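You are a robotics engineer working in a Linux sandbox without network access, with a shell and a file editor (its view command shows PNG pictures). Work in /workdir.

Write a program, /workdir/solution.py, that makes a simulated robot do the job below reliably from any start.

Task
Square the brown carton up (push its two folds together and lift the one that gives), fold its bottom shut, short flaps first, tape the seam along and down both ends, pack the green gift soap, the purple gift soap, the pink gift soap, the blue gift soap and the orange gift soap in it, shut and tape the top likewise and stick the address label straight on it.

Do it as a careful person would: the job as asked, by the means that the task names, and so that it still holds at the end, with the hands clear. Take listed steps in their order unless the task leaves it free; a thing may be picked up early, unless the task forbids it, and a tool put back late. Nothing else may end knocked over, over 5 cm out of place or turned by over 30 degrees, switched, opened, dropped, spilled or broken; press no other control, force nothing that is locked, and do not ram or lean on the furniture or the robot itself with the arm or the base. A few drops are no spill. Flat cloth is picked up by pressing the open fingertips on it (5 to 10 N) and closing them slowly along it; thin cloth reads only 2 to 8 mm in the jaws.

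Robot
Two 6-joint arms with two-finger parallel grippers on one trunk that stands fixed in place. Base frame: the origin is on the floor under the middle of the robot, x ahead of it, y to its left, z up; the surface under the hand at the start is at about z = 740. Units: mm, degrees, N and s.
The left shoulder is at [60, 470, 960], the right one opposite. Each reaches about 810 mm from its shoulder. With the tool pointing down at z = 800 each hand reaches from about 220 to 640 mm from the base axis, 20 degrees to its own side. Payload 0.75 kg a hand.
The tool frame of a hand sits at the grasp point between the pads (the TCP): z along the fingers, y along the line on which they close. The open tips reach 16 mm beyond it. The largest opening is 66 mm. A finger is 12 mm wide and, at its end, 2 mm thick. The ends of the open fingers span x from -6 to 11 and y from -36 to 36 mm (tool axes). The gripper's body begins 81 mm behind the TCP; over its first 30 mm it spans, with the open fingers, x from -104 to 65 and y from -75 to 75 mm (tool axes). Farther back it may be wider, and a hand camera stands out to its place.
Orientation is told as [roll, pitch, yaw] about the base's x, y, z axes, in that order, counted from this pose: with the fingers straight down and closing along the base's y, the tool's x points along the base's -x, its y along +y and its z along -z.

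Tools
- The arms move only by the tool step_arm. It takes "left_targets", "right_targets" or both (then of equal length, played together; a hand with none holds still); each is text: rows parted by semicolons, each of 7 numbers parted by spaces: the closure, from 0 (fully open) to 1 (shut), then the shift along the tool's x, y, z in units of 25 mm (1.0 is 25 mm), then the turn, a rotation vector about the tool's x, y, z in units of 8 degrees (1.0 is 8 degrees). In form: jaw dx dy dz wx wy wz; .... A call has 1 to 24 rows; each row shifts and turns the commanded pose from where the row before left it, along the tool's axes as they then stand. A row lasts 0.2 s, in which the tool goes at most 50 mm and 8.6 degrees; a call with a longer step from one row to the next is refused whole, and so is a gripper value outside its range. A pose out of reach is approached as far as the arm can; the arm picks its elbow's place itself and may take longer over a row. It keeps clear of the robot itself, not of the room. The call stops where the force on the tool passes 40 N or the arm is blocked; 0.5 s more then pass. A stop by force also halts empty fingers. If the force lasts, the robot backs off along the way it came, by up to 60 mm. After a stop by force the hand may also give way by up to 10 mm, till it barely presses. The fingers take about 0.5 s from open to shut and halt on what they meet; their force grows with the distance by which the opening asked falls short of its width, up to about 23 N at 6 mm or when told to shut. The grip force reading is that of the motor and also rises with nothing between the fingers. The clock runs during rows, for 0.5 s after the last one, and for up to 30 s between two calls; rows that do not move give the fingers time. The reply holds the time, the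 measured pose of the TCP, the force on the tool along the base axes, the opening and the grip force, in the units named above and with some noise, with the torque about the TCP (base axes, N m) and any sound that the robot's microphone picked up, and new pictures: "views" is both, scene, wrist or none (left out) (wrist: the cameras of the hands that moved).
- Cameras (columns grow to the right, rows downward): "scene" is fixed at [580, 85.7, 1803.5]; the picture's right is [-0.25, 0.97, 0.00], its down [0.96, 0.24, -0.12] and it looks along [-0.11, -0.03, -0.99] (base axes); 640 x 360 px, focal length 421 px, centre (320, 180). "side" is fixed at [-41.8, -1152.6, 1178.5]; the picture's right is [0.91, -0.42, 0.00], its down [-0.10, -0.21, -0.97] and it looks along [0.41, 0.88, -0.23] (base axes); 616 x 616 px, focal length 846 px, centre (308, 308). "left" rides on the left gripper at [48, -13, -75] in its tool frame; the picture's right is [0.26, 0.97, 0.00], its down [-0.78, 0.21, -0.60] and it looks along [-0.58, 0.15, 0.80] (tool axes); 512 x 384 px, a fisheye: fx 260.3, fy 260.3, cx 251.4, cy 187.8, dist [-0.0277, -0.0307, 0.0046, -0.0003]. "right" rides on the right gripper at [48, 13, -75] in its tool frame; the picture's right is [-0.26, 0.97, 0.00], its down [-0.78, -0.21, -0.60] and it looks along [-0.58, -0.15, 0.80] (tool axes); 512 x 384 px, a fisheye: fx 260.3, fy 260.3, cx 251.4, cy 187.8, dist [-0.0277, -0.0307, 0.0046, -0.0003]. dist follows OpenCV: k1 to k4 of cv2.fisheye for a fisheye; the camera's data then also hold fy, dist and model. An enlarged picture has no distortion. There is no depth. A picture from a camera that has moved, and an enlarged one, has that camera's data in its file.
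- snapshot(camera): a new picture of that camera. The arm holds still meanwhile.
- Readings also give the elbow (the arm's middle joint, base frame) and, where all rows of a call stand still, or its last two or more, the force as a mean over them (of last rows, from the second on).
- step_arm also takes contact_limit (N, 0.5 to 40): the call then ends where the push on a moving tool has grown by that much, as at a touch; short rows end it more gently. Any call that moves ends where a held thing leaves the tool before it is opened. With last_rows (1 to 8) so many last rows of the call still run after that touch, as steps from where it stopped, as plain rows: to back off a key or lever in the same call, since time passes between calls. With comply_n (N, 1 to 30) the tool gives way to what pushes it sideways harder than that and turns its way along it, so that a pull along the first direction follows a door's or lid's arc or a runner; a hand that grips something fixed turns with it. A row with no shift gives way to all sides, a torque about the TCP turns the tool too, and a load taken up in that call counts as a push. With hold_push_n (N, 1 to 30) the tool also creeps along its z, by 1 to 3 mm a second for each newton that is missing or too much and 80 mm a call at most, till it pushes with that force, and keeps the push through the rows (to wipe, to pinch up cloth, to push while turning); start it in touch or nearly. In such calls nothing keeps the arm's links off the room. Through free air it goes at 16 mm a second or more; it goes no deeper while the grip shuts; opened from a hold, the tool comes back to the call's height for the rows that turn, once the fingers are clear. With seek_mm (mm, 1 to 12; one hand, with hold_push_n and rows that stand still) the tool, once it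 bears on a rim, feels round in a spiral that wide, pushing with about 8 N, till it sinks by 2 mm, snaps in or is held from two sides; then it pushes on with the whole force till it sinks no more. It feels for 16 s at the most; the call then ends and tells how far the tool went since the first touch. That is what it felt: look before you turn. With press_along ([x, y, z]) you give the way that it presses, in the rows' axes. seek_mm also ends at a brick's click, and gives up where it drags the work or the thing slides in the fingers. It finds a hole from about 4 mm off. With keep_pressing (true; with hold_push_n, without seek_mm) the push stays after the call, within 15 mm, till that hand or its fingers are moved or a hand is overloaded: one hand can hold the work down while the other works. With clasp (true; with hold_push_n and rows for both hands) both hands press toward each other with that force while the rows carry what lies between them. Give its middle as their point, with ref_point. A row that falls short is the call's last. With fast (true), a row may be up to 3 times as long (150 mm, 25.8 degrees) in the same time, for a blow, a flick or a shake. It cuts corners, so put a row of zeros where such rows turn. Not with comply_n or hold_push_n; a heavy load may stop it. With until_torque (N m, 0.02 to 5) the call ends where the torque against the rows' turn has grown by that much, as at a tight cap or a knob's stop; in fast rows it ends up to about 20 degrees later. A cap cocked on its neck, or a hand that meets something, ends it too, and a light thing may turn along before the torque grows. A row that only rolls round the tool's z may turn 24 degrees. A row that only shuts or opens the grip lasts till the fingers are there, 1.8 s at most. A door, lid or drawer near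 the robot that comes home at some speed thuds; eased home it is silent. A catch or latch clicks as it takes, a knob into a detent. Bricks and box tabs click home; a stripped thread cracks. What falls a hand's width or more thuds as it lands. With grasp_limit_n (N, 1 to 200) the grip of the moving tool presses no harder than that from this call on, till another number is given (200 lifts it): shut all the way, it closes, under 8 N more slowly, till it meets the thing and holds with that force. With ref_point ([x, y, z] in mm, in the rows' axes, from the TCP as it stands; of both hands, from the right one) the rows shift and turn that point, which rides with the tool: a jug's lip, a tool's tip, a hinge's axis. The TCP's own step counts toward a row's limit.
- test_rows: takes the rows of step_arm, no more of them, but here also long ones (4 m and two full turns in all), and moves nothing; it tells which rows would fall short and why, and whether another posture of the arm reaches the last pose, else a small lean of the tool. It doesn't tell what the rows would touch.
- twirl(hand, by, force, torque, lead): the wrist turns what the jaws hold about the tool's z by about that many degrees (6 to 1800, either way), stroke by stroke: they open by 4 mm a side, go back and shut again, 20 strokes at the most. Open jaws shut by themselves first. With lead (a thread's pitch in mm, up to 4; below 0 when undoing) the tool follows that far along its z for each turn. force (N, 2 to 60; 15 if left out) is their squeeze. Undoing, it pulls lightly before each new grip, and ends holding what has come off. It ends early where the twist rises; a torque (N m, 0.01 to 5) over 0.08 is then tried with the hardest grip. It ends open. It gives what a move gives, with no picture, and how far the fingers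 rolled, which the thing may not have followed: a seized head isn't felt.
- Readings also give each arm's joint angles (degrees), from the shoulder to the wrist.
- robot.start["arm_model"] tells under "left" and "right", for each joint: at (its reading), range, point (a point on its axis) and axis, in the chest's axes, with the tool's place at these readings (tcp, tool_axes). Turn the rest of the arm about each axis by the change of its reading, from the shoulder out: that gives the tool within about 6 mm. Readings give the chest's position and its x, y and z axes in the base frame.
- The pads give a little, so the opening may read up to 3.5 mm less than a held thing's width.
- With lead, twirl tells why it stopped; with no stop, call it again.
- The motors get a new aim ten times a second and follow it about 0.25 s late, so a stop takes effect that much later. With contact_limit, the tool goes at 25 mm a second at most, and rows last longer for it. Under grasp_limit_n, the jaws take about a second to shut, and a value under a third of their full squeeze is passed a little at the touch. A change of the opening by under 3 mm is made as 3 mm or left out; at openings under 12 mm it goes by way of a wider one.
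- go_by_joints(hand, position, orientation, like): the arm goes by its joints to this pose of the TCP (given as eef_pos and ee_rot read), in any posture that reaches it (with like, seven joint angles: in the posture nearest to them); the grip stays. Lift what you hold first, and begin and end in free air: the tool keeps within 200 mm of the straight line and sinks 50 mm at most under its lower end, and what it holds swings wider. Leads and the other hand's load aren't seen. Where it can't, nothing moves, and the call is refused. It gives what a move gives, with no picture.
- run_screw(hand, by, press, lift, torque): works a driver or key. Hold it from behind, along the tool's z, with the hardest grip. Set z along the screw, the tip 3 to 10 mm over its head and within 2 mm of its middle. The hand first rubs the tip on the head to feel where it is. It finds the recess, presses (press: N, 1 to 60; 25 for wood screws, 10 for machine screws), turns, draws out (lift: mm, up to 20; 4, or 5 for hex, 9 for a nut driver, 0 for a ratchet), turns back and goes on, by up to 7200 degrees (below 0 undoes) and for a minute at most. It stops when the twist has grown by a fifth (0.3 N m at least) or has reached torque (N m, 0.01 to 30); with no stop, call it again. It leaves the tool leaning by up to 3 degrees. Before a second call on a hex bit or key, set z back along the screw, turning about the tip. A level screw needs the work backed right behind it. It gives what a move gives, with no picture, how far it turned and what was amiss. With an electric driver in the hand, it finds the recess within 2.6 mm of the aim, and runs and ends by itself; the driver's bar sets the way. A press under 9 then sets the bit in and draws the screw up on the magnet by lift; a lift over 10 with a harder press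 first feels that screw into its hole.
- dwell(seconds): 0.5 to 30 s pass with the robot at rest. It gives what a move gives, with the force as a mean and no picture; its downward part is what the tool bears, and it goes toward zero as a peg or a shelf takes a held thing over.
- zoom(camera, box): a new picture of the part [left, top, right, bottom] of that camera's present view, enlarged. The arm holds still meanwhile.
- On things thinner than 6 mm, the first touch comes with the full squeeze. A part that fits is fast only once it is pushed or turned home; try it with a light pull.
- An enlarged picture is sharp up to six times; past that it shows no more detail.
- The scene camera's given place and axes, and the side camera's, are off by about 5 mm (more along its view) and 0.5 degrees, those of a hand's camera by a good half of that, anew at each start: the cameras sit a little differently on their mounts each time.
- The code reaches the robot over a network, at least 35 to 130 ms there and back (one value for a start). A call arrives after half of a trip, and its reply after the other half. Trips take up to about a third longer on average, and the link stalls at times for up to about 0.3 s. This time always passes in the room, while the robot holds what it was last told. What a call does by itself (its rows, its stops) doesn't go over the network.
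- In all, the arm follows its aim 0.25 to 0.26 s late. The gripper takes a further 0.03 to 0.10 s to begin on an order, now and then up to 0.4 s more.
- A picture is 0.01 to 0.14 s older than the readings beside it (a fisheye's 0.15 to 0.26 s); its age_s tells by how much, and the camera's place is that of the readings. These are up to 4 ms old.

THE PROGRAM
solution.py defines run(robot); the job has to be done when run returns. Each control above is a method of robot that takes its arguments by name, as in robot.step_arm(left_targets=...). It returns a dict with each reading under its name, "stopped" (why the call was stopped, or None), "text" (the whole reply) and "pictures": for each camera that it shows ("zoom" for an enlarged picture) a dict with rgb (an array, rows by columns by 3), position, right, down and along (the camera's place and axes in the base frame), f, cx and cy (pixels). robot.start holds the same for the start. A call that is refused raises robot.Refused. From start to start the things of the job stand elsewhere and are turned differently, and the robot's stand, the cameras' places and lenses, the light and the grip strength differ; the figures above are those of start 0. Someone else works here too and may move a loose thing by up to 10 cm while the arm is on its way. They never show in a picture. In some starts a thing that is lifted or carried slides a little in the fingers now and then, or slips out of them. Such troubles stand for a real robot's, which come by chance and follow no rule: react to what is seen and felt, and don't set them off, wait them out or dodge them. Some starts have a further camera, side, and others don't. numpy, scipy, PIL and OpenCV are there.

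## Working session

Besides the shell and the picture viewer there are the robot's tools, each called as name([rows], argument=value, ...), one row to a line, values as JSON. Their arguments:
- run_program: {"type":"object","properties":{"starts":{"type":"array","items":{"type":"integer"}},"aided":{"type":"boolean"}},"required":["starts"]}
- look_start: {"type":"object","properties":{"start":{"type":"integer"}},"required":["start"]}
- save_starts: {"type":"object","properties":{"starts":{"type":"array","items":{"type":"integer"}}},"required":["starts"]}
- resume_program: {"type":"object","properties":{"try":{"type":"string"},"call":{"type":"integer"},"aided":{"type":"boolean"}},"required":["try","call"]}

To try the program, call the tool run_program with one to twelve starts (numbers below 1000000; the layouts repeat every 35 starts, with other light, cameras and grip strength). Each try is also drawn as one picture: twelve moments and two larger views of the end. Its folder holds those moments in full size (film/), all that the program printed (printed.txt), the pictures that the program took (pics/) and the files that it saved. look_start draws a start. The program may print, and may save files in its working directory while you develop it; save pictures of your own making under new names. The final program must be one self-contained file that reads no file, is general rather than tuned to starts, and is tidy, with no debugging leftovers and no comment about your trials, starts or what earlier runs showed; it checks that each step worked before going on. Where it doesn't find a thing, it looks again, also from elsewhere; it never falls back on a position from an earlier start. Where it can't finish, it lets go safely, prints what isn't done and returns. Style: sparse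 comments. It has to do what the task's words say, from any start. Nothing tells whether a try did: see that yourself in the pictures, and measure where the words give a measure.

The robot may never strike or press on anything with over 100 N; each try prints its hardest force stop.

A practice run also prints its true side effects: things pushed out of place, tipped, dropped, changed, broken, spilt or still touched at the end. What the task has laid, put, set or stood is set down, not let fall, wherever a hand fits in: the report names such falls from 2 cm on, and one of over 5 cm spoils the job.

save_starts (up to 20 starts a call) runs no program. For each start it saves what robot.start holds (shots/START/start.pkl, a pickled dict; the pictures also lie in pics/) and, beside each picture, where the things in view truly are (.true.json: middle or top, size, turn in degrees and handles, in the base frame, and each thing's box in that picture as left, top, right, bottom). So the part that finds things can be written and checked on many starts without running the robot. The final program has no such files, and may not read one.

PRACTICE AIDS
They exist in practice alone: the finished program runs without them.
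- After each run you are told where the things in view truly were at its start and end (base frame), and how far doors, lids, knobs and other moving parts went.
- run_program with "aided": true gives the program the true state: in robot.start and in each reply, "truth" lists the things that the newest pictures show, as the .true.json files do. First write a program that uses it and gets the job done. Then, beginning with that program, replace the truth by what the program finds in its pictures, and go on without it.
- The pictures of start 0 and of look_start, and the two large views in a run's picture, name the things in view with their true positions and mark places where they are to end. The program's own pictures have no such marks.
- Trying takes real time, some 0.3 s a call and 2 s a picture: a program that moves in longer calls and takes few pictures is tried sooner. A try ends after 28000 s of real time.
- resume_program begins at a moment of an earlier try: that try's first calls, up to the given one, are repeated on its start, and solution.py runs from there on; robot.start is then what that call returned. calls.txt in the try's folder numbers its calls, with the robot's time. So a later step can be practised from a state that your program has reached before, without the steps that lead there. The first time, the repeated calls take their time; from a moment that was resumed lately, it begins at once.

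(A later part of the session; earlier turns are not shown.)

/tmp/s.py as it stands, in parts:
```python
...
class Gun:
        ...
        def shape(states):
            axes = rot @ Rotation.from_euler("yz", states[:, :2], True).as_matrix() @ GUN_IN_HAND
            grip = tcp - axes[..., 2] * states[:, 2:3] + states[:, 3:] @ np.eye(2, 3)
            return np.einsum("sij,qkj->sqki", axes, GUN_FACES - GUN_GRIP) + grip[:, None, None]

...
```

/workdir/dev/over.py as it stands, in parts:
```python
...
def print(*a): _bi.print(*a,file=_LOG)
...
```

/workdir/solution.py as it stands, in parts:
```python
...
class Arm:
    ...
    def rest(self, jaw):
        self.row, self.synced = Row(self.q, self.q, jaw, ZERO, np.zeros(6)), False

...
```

View /workdir/v/a.png

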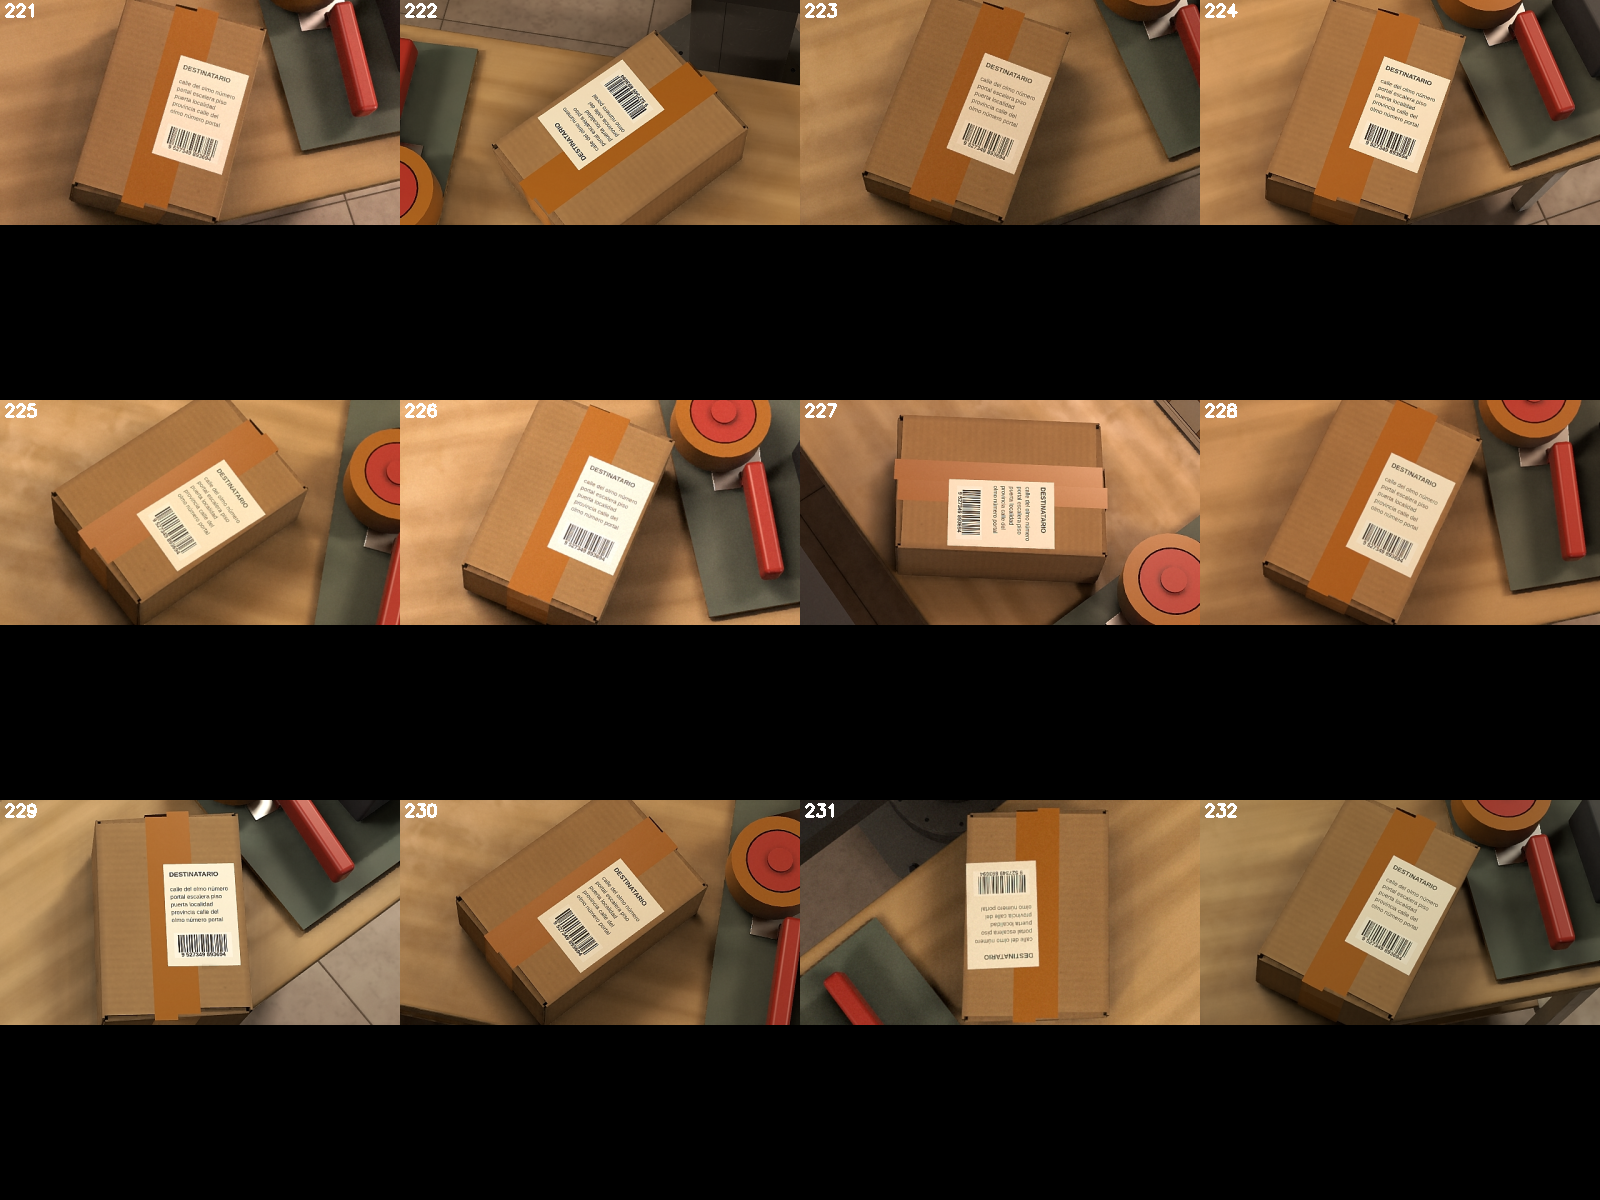

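View /workdir/v/b.png

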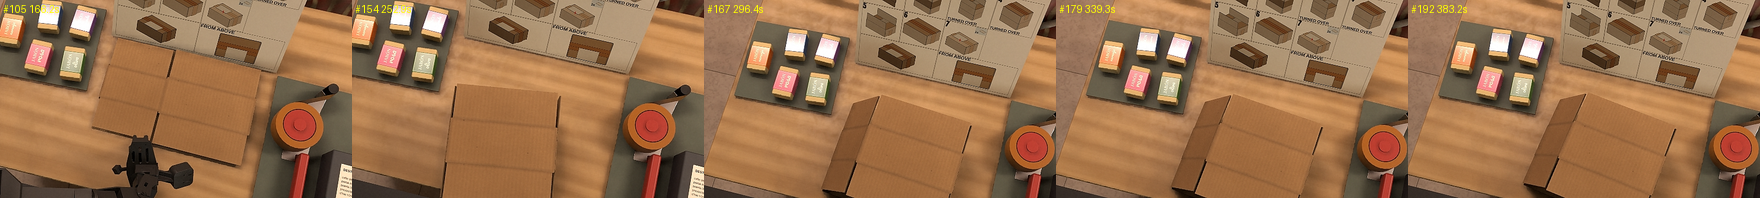

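```bash
cd /workdir; python3 - <<'E'
import glob,cv2,numpy as np
num=lambda f:int(f.split('/')[-1].split('_')[0])
def pics(s): return sorted(glob.glob(f'runs/167_start{s}/pics/*.png'),key=num)
def times(s):
    t={int(l.split()[0]):float(l.split()[1]) for l in open(f'runs/167_start{s}/calls.txt') if l[0].isdigit()}; k=sorted(t); return lambda f:np.interp(num(f),k,[t[i] for i in k])
def tile(f,txt,W=320,H=180):
    im=cv2.imread(f); h,w=im.shape[:2]; k=min(W/w,H/h); im=cv2.resize(im,None,fx=k,fy=k,interpolation=cv2.INTER_AREA)[:H,:W]; o=np.zeros((H,W,3),np.uint8); o[:im.shape[0],:im.shape[1]]=im; cv2.putText(o,txt,(4,14),0,.45,(255,255,255),1); return o
def sheet(ims,c,p):
    while len(ims)%c: ims.append(ims[0]*0)
    cv2.imwrite(p,np.vstack([np.hstack(ims[i:i+c]) for i in range(0,len(ims),c)]))
T=times(221); sel=[f for f in pics(221) if 590<T(f)<700 or 1200<T(f)<1640]
print(len(sel)); sheet([tile(f,f'{num(f)} {T(f):.0f}s',280,170) for f in sel],7,'v/c221.png')
E
grep -n -A32 "def turn_over" f/h_job.py
```

```text
29
3:    def turn_over(self):
4-        if self.carton.stance == ON_FLAPS:
5-            self.clasp(Carton(ON_END, self.turning_place + vec(0, 30, 0), 90), self.carton.middle - self.carton.u * 15, 0)
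6-        if self.carton.stance == ON_END:
7-            self.clasp(Carton(STANDING, self.turning_place, 90), self.carton.middle - self.carton.u * 24, 90)
8-
9-    def put_back(self):
10-        """A carton that has strayed from the taping place is out of the gun's reach."""
11-        goal = self.carton.moved(self.taping_place, self.taping_angle)
12-        if not self.carton.is_near(goal):
13-            self.clasp(goal, self.carton.at(0, 0, -24), 0)
14-
15-    def clasp(self, goal, middle, roll):
16-        """Carry the carton between the right hand's open tips and the left hand's shut ones; they can roll it, too."""
17-        box = self.carton
18-        tumble, dip, lift = (0, 63, 3) if goal.stance == box.stance else (90, 13, 22)
19-
20-        def pose(arm, part, gap=None, back=0):
21-            swing = (goal.angle - box.angle) * part
22-            at = middle - arm.side * box.n * (78 + back)
23-            way = To(at, turn(box.n, roll) @ aim(box.angle, dip), 0)
24-            if gap is not None:
25-                way = box.tumbled(box.top + (goal.top - box.top) * part, rot_z(swing) @ turn(box.n, -tumble * part), gap)(way)
26-            if arm is self.right:
27-                return way
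28-            square = box.angle + swing + 180
29-            return To(way.at, aim(square + np.clip(wrap(bearing(way.at - arm.shoulder) - square), -25, 25), dip), 1)
30-
31-        def carry(arm):
32-            steps = [(0, None)] + [(part, lift) for part in np.linspace(0, 1, 13)] + [(1, -1)]
33-            return [pose(arm, part, gap).pushing(7 * arm.side * heading(box.angle + (goal.angle - box.angle) * part))
34-                    for part, gap in steps]
35-
```

View /workdir/v/c221.png

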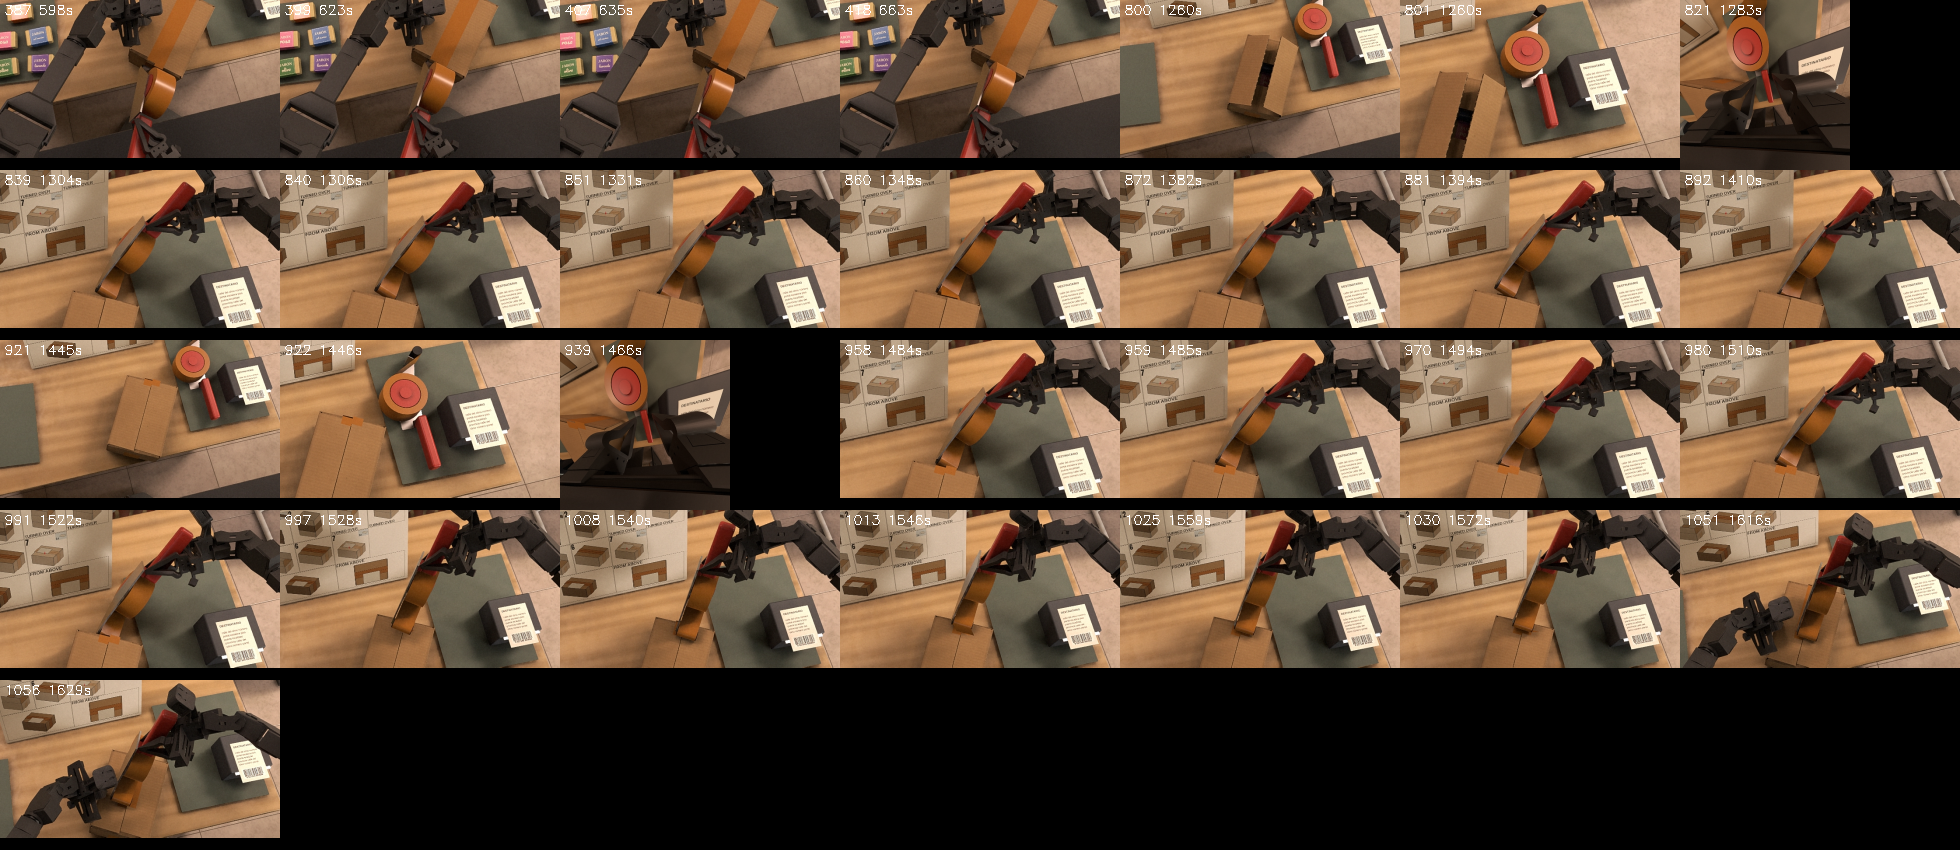

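```bash
cd /workdir; python3 - <<'E'
import glob,cv2,numpy as np
num=lambda f:int(f.split('/')[-1].split('_')[0])
def pics(s): return sorted(glob.glob(f'runs/167_start{s}/pics/*.png'),key=num)
def tile(f,txt,W=330,H=186):
    im=cv2.imread(f); h,w=im.shape[:2]; k=min(W/w,H/h); im=cv2.resize(im,None,fx=k,fy=k,interpolation=cv2.INTER_AREA)[:H,:W]; o=np.zeros((H,W,3),np.uint8); o[:im.shape[0],:im.shape[1]]=im; cv2.putText(o,txt,(4,14),0,.45,(255,255,255),1); return o
ims=[]
for s in range(221,233):
    P=[f for f in pics(s) if num(f)>150]
    L=next(i for i,f in enumerate(P) if 'left' in f); R=max(i for i,f in enumerate(P[:L]) if 'right' in f)
    i=next(i for i in range(R+4,L) if num(P[i+1])==num(P[i])+1 and num(P[i])-num(P[i-1])>15)
    ims+=[tile(f,f'{s} {num(f)}') for f in P[i+1:i+4]]
cv2.imwrite('v/bottoms.png',np.vstack([np.hstack(ims[i:i+6]) for i in range(0,len(ims),6)]))
E
grep -n "#" solution.py | grep -v -- "-----" | cut -c1-150; grep -n -i "trial\|earlier\|debug\|print(" solution.py; sed -n 1,22p solution.py
```

```text
146:STIFFNESS = vec(77, 477, 409, 18, 67, 19)           # N m / rad
147:SAG = vec(0, .11, .1, .6, .35, 0)                   # degrees / N m
148:STICTION = vec(.13, .29, .2, .18, .24, .13)         # degrees
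149:STICTION_LOADED = vec(0, .055, .045, 0, 0, 0)       # degrees / N m
151:REACH = 558                                         # shoulder to wrist; farther out the joints bind
177:        self.zero = np.zeros(6)     # how far the joints truly stand from their readings
882:HUB = (122, 29)                                             # from the middle of the gun's handle
1005:GUN_GRIP, ROLLER = vec(42, 0, -10), vec(231, -34, 0)        # from the middle of the handle
1022:    # For each face: the place that is hardest to reach; tilt, lean and swing at ease and when stretched; pushes.
1246:                print("Trying again:", trouble)
2054:            print(f"Giving up: {trouble}. Not done:", "; ".join(name for name, _ in steps[index:]))
2056:    print("The carton is packed, taped and labelled.")
"""Square up a flat carton, shut and tape its bottom, pack five soaps, shut and tape its top, label it.

Units are mm, degrees, N and s. Places are those that the scene camera sees; each arm is tied to them
by showing that camera its fingertips.
"""
import re
from contextlib import suppress
from itertools import product, zip_longest
from typing import NamedTuple

import cv2
import numpy as np
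from scipy.optimize import least_squares, linear_sum_assignment
from scipy.spatial.transform import Rotation


class Trouble(Exception):
    """A step did not go as planned."""


# ---------------------------------------------------------------------------------------- geometry
Traceback (most recent call last):
  File "<stdin>", line 9, in <module>
StopIteration
```

View /workdir/v/bottoms.png

```text
The path /workdir/v/bottoms.png does not exist. Please provide a valid path.
```

```bash
cd /workdir; ls runs/167_start222/pics/*.png | xargs -n1 basename | sort -n | sed 's/.png//; s/_zoom//' | tr '\n' ' '; echo; python3 - <<'E'
import glob,cv2,numpy as np,json
num=lambda f:int(f.split('/')[-1].split('_')[0])
def pics(s): return sorted(glob.glob(f'runs/167_start{s}/pics/*.png'),key=num)
def tile(f,txt,W=330,H=186):
    im=cv2.imread(f); h,w=im.shape[:2]; k=min(W/w,H/h); im=cv2.resize(im,None,fx=k,fy=k,interpolation=cv2.INTER_AREA)[:H,:W]; o=np.zeros((H,W,3),np.uint8); o[:im.shape[0],:im.shape[1]]=im; cv2.putText(o,txt,(4,14),0,.45,(255,255,255),1); return o
from PIL import Image
def hand(f): w,h=Image.open(f).size; return w/h<1.6
ims=[]
for s in range(221,233):
    P=[f for f in pics(s) if num(f)>150]
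    H=[i for i,f in enumerate(P) if hand(f)]
    R,L=H[0],H[1]
    pairs=[i for i in range(R+4,L-1) if num(P[i+1])==num(P[i])+1 and num(P[i])-num(P[i-1])>15]
    print(s,[num(P[i]) for i in H],[num(P[i]) for i in pairs])
    i=pairs[0] if pairs else L-5
    ims+=[tile(f,f'{s} {num(f)}') for f in P[i+1:i+4]]
cv2.imwrite('v/bottoms.png',np.vstack([np.hstack(ims[i:i+6]) for i in range(0,len(ims),6)]))
E
```

```text
000_left 000_right 000_scene 000_side 009 013 019 023 027 034 038 044 048 051 055 056 057 058_scene 059 085 118 177 197 233 264 265 286 306 307 318 325 336 348 352 356 368 390 391 413 436 451 476 477 478 484 508 509 510 516 537 538 539 544 568 569 570 574 594 595 596 601 623 645 664 739 740 761 780 781 793 799 810 820 824 828 839 859 860 861 881 899 900 901 919 920 
221 [299, 519, 551, 580, 612, 643, 821, 939] [441, 511]
222 [286, 484, 516, 544, 574, 601, 761] [390, 476]
223 [291, 518, 547, 573, 602, 631, 796] [430, 511]
224 [314, 530, 558, 588, 620, 653, 830] [453, 523]
225 [297, 506, 537, 568, 599, 628, 783] [415, 497]
226 [295, 474, 685, 715, 744, 772, 793, 822, 974] [455]
227 [311, 489, 520, 549, 562, 591, 622, 781] [414, 484]
228 [306, 489, 520, 550, 581, 613, 774] [410, 483]
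229 [276, 457, 487, 516, 546, 577, 740] [380, 449]
230 [317, 512, 543, 572, 600, 629, 776] [433, 504]
231 [287, 466, 497, 528, 560, 590, 749] [388, 458]
232 [306, 522, 553, 584, 613, 642, 659, 811] [446, 515]
```

View /workdir/v/bottoms.png

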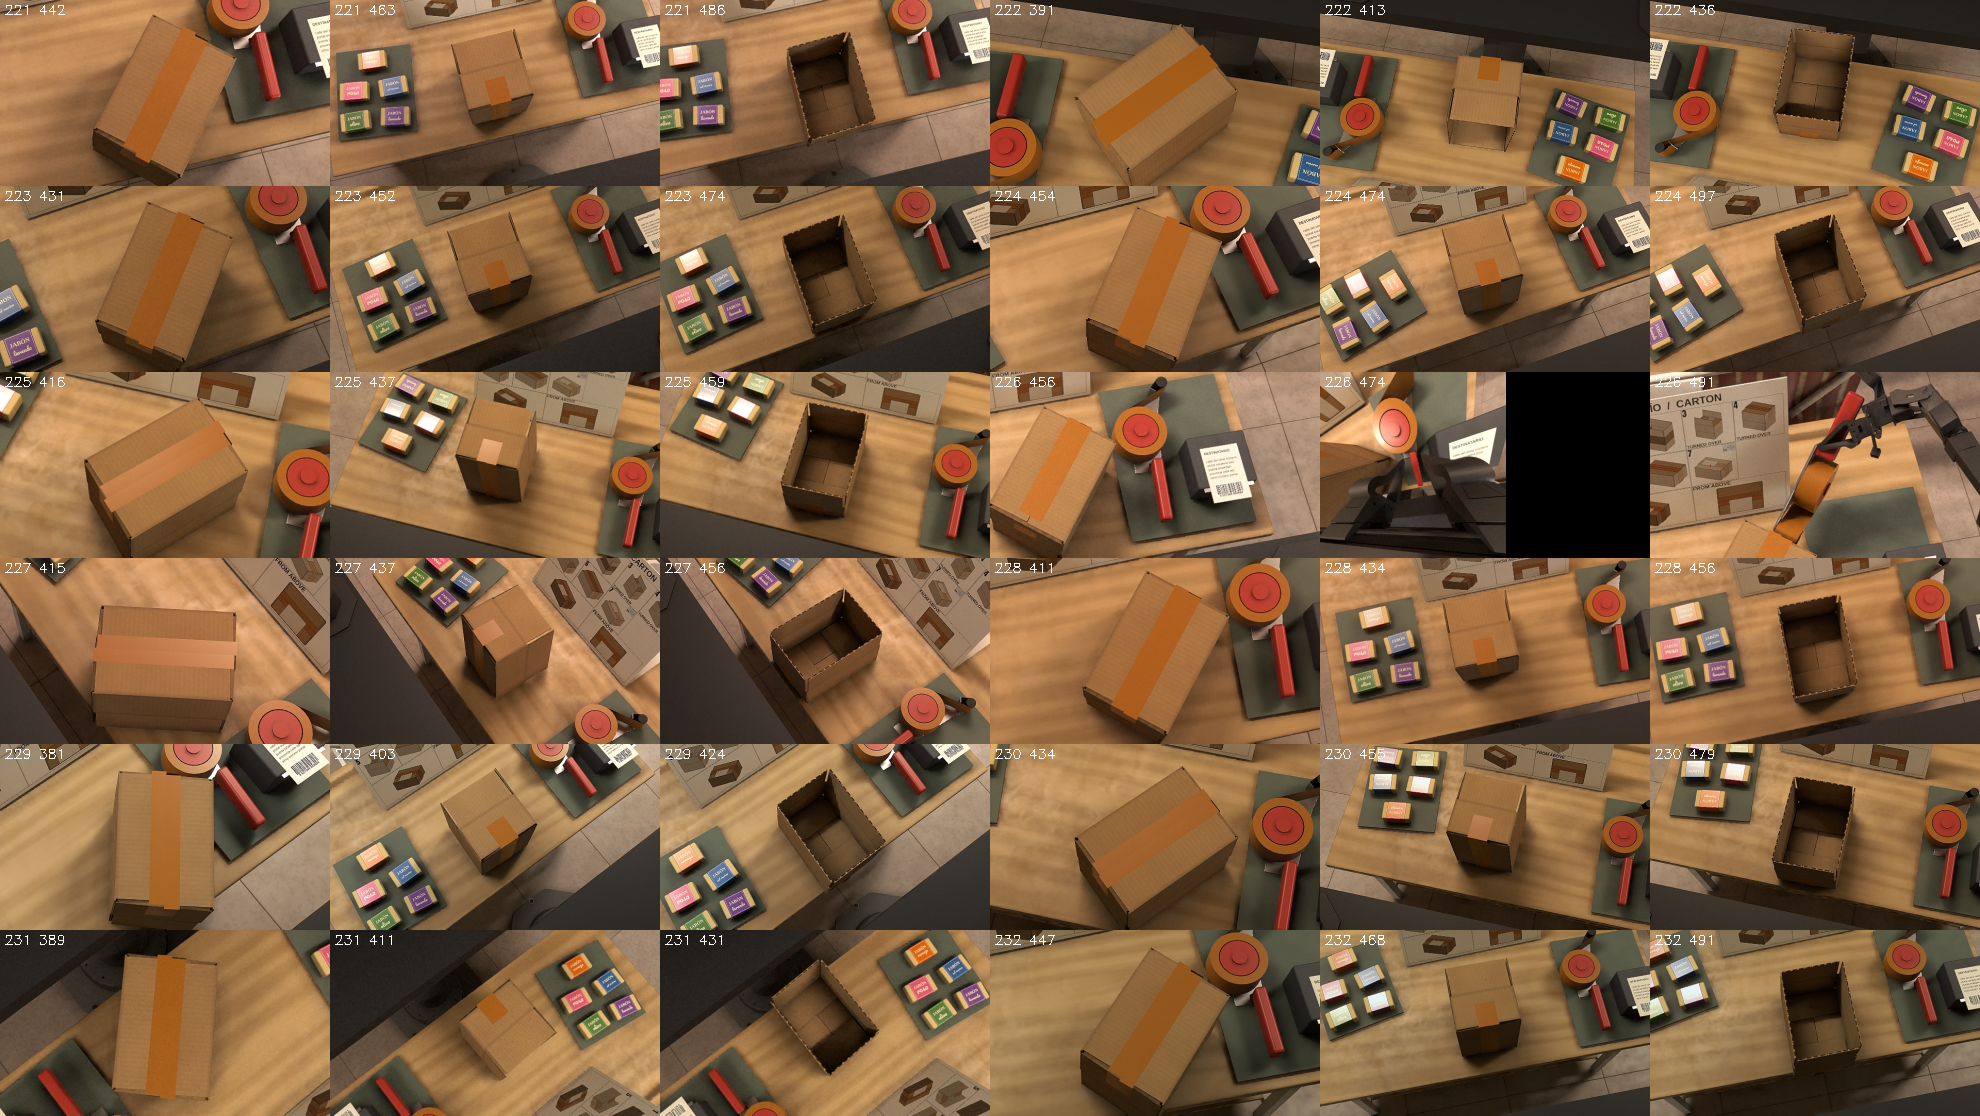

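```bash
cd /workdir; python3 - <<'E'
import glob,cv2,numpy as np
num=lambda f:int(f.split('/')[-1].split('_')[0])
def pics(s): return sorted(glob.glob(f'runs/167_start{s}/pics/*.png'),key=num)
def tile(f,txt,W=330,H=186):
    im=cv2.imread(f); h,w=im.shape[:2]; k=min(W/w,H/h); im=cv2.resize(im,None,fx=k,fy=k,interpolation=cv2.INTER_AREA)[:H,:W]; o=np.zeros((H,W,3),np.uint8); o[:im.shape[0],:im.shape[1]]=im; cv2.putText(o,txt,(4,14),0,.45,(255,255,255),1); return o
ims=[tile(f,f'{s} {num(f)}') for s,a,b in ((226,560,645),(226,764,795),(227,541,563),(232,634,662)) for f in pics(s) if a<=num(f)<=b]
while len(ims)%6: ims.append(ims[0]*0)
cv2.imwrite('v/rest.png',np.vstack([np.hstack(ims[i:i+6]) for i in range(0,len(ims),6)]))
E
cmp solution.py bak/167/solution.py && echo "solution.py is the tested file"
```

```text
solution.py is the tested file
```

View /workdir/v/rest.png

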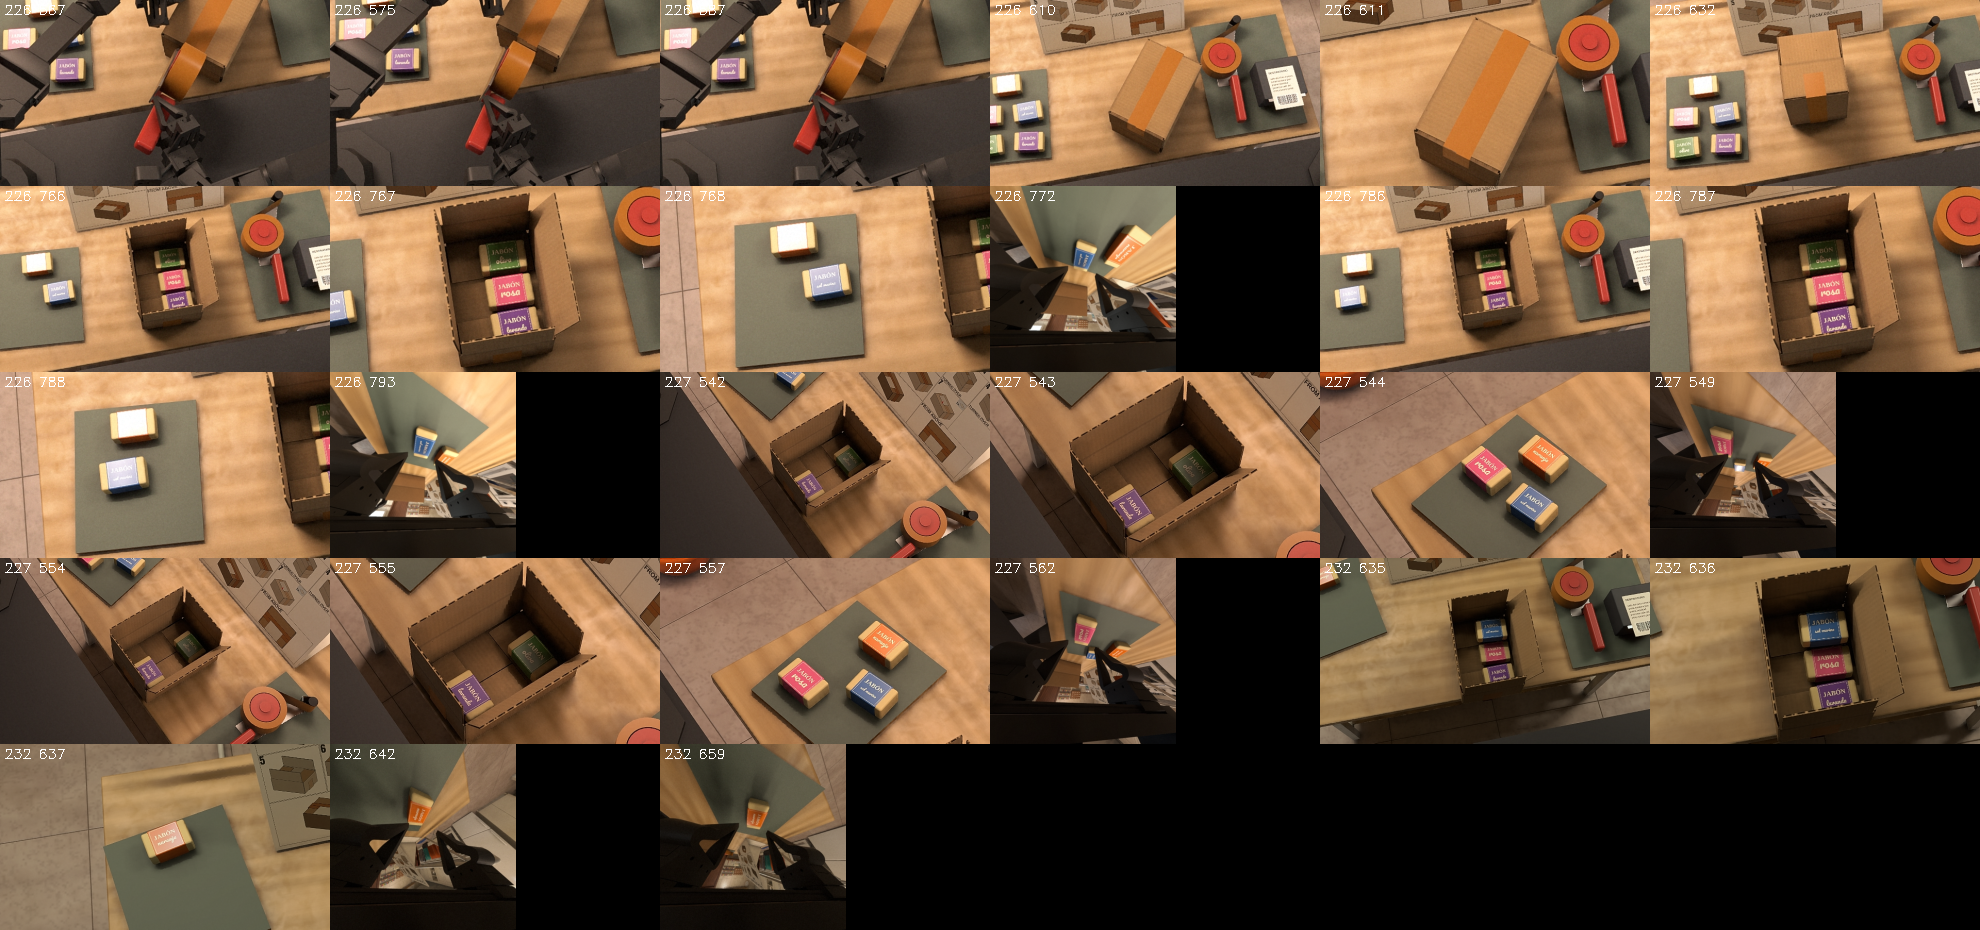

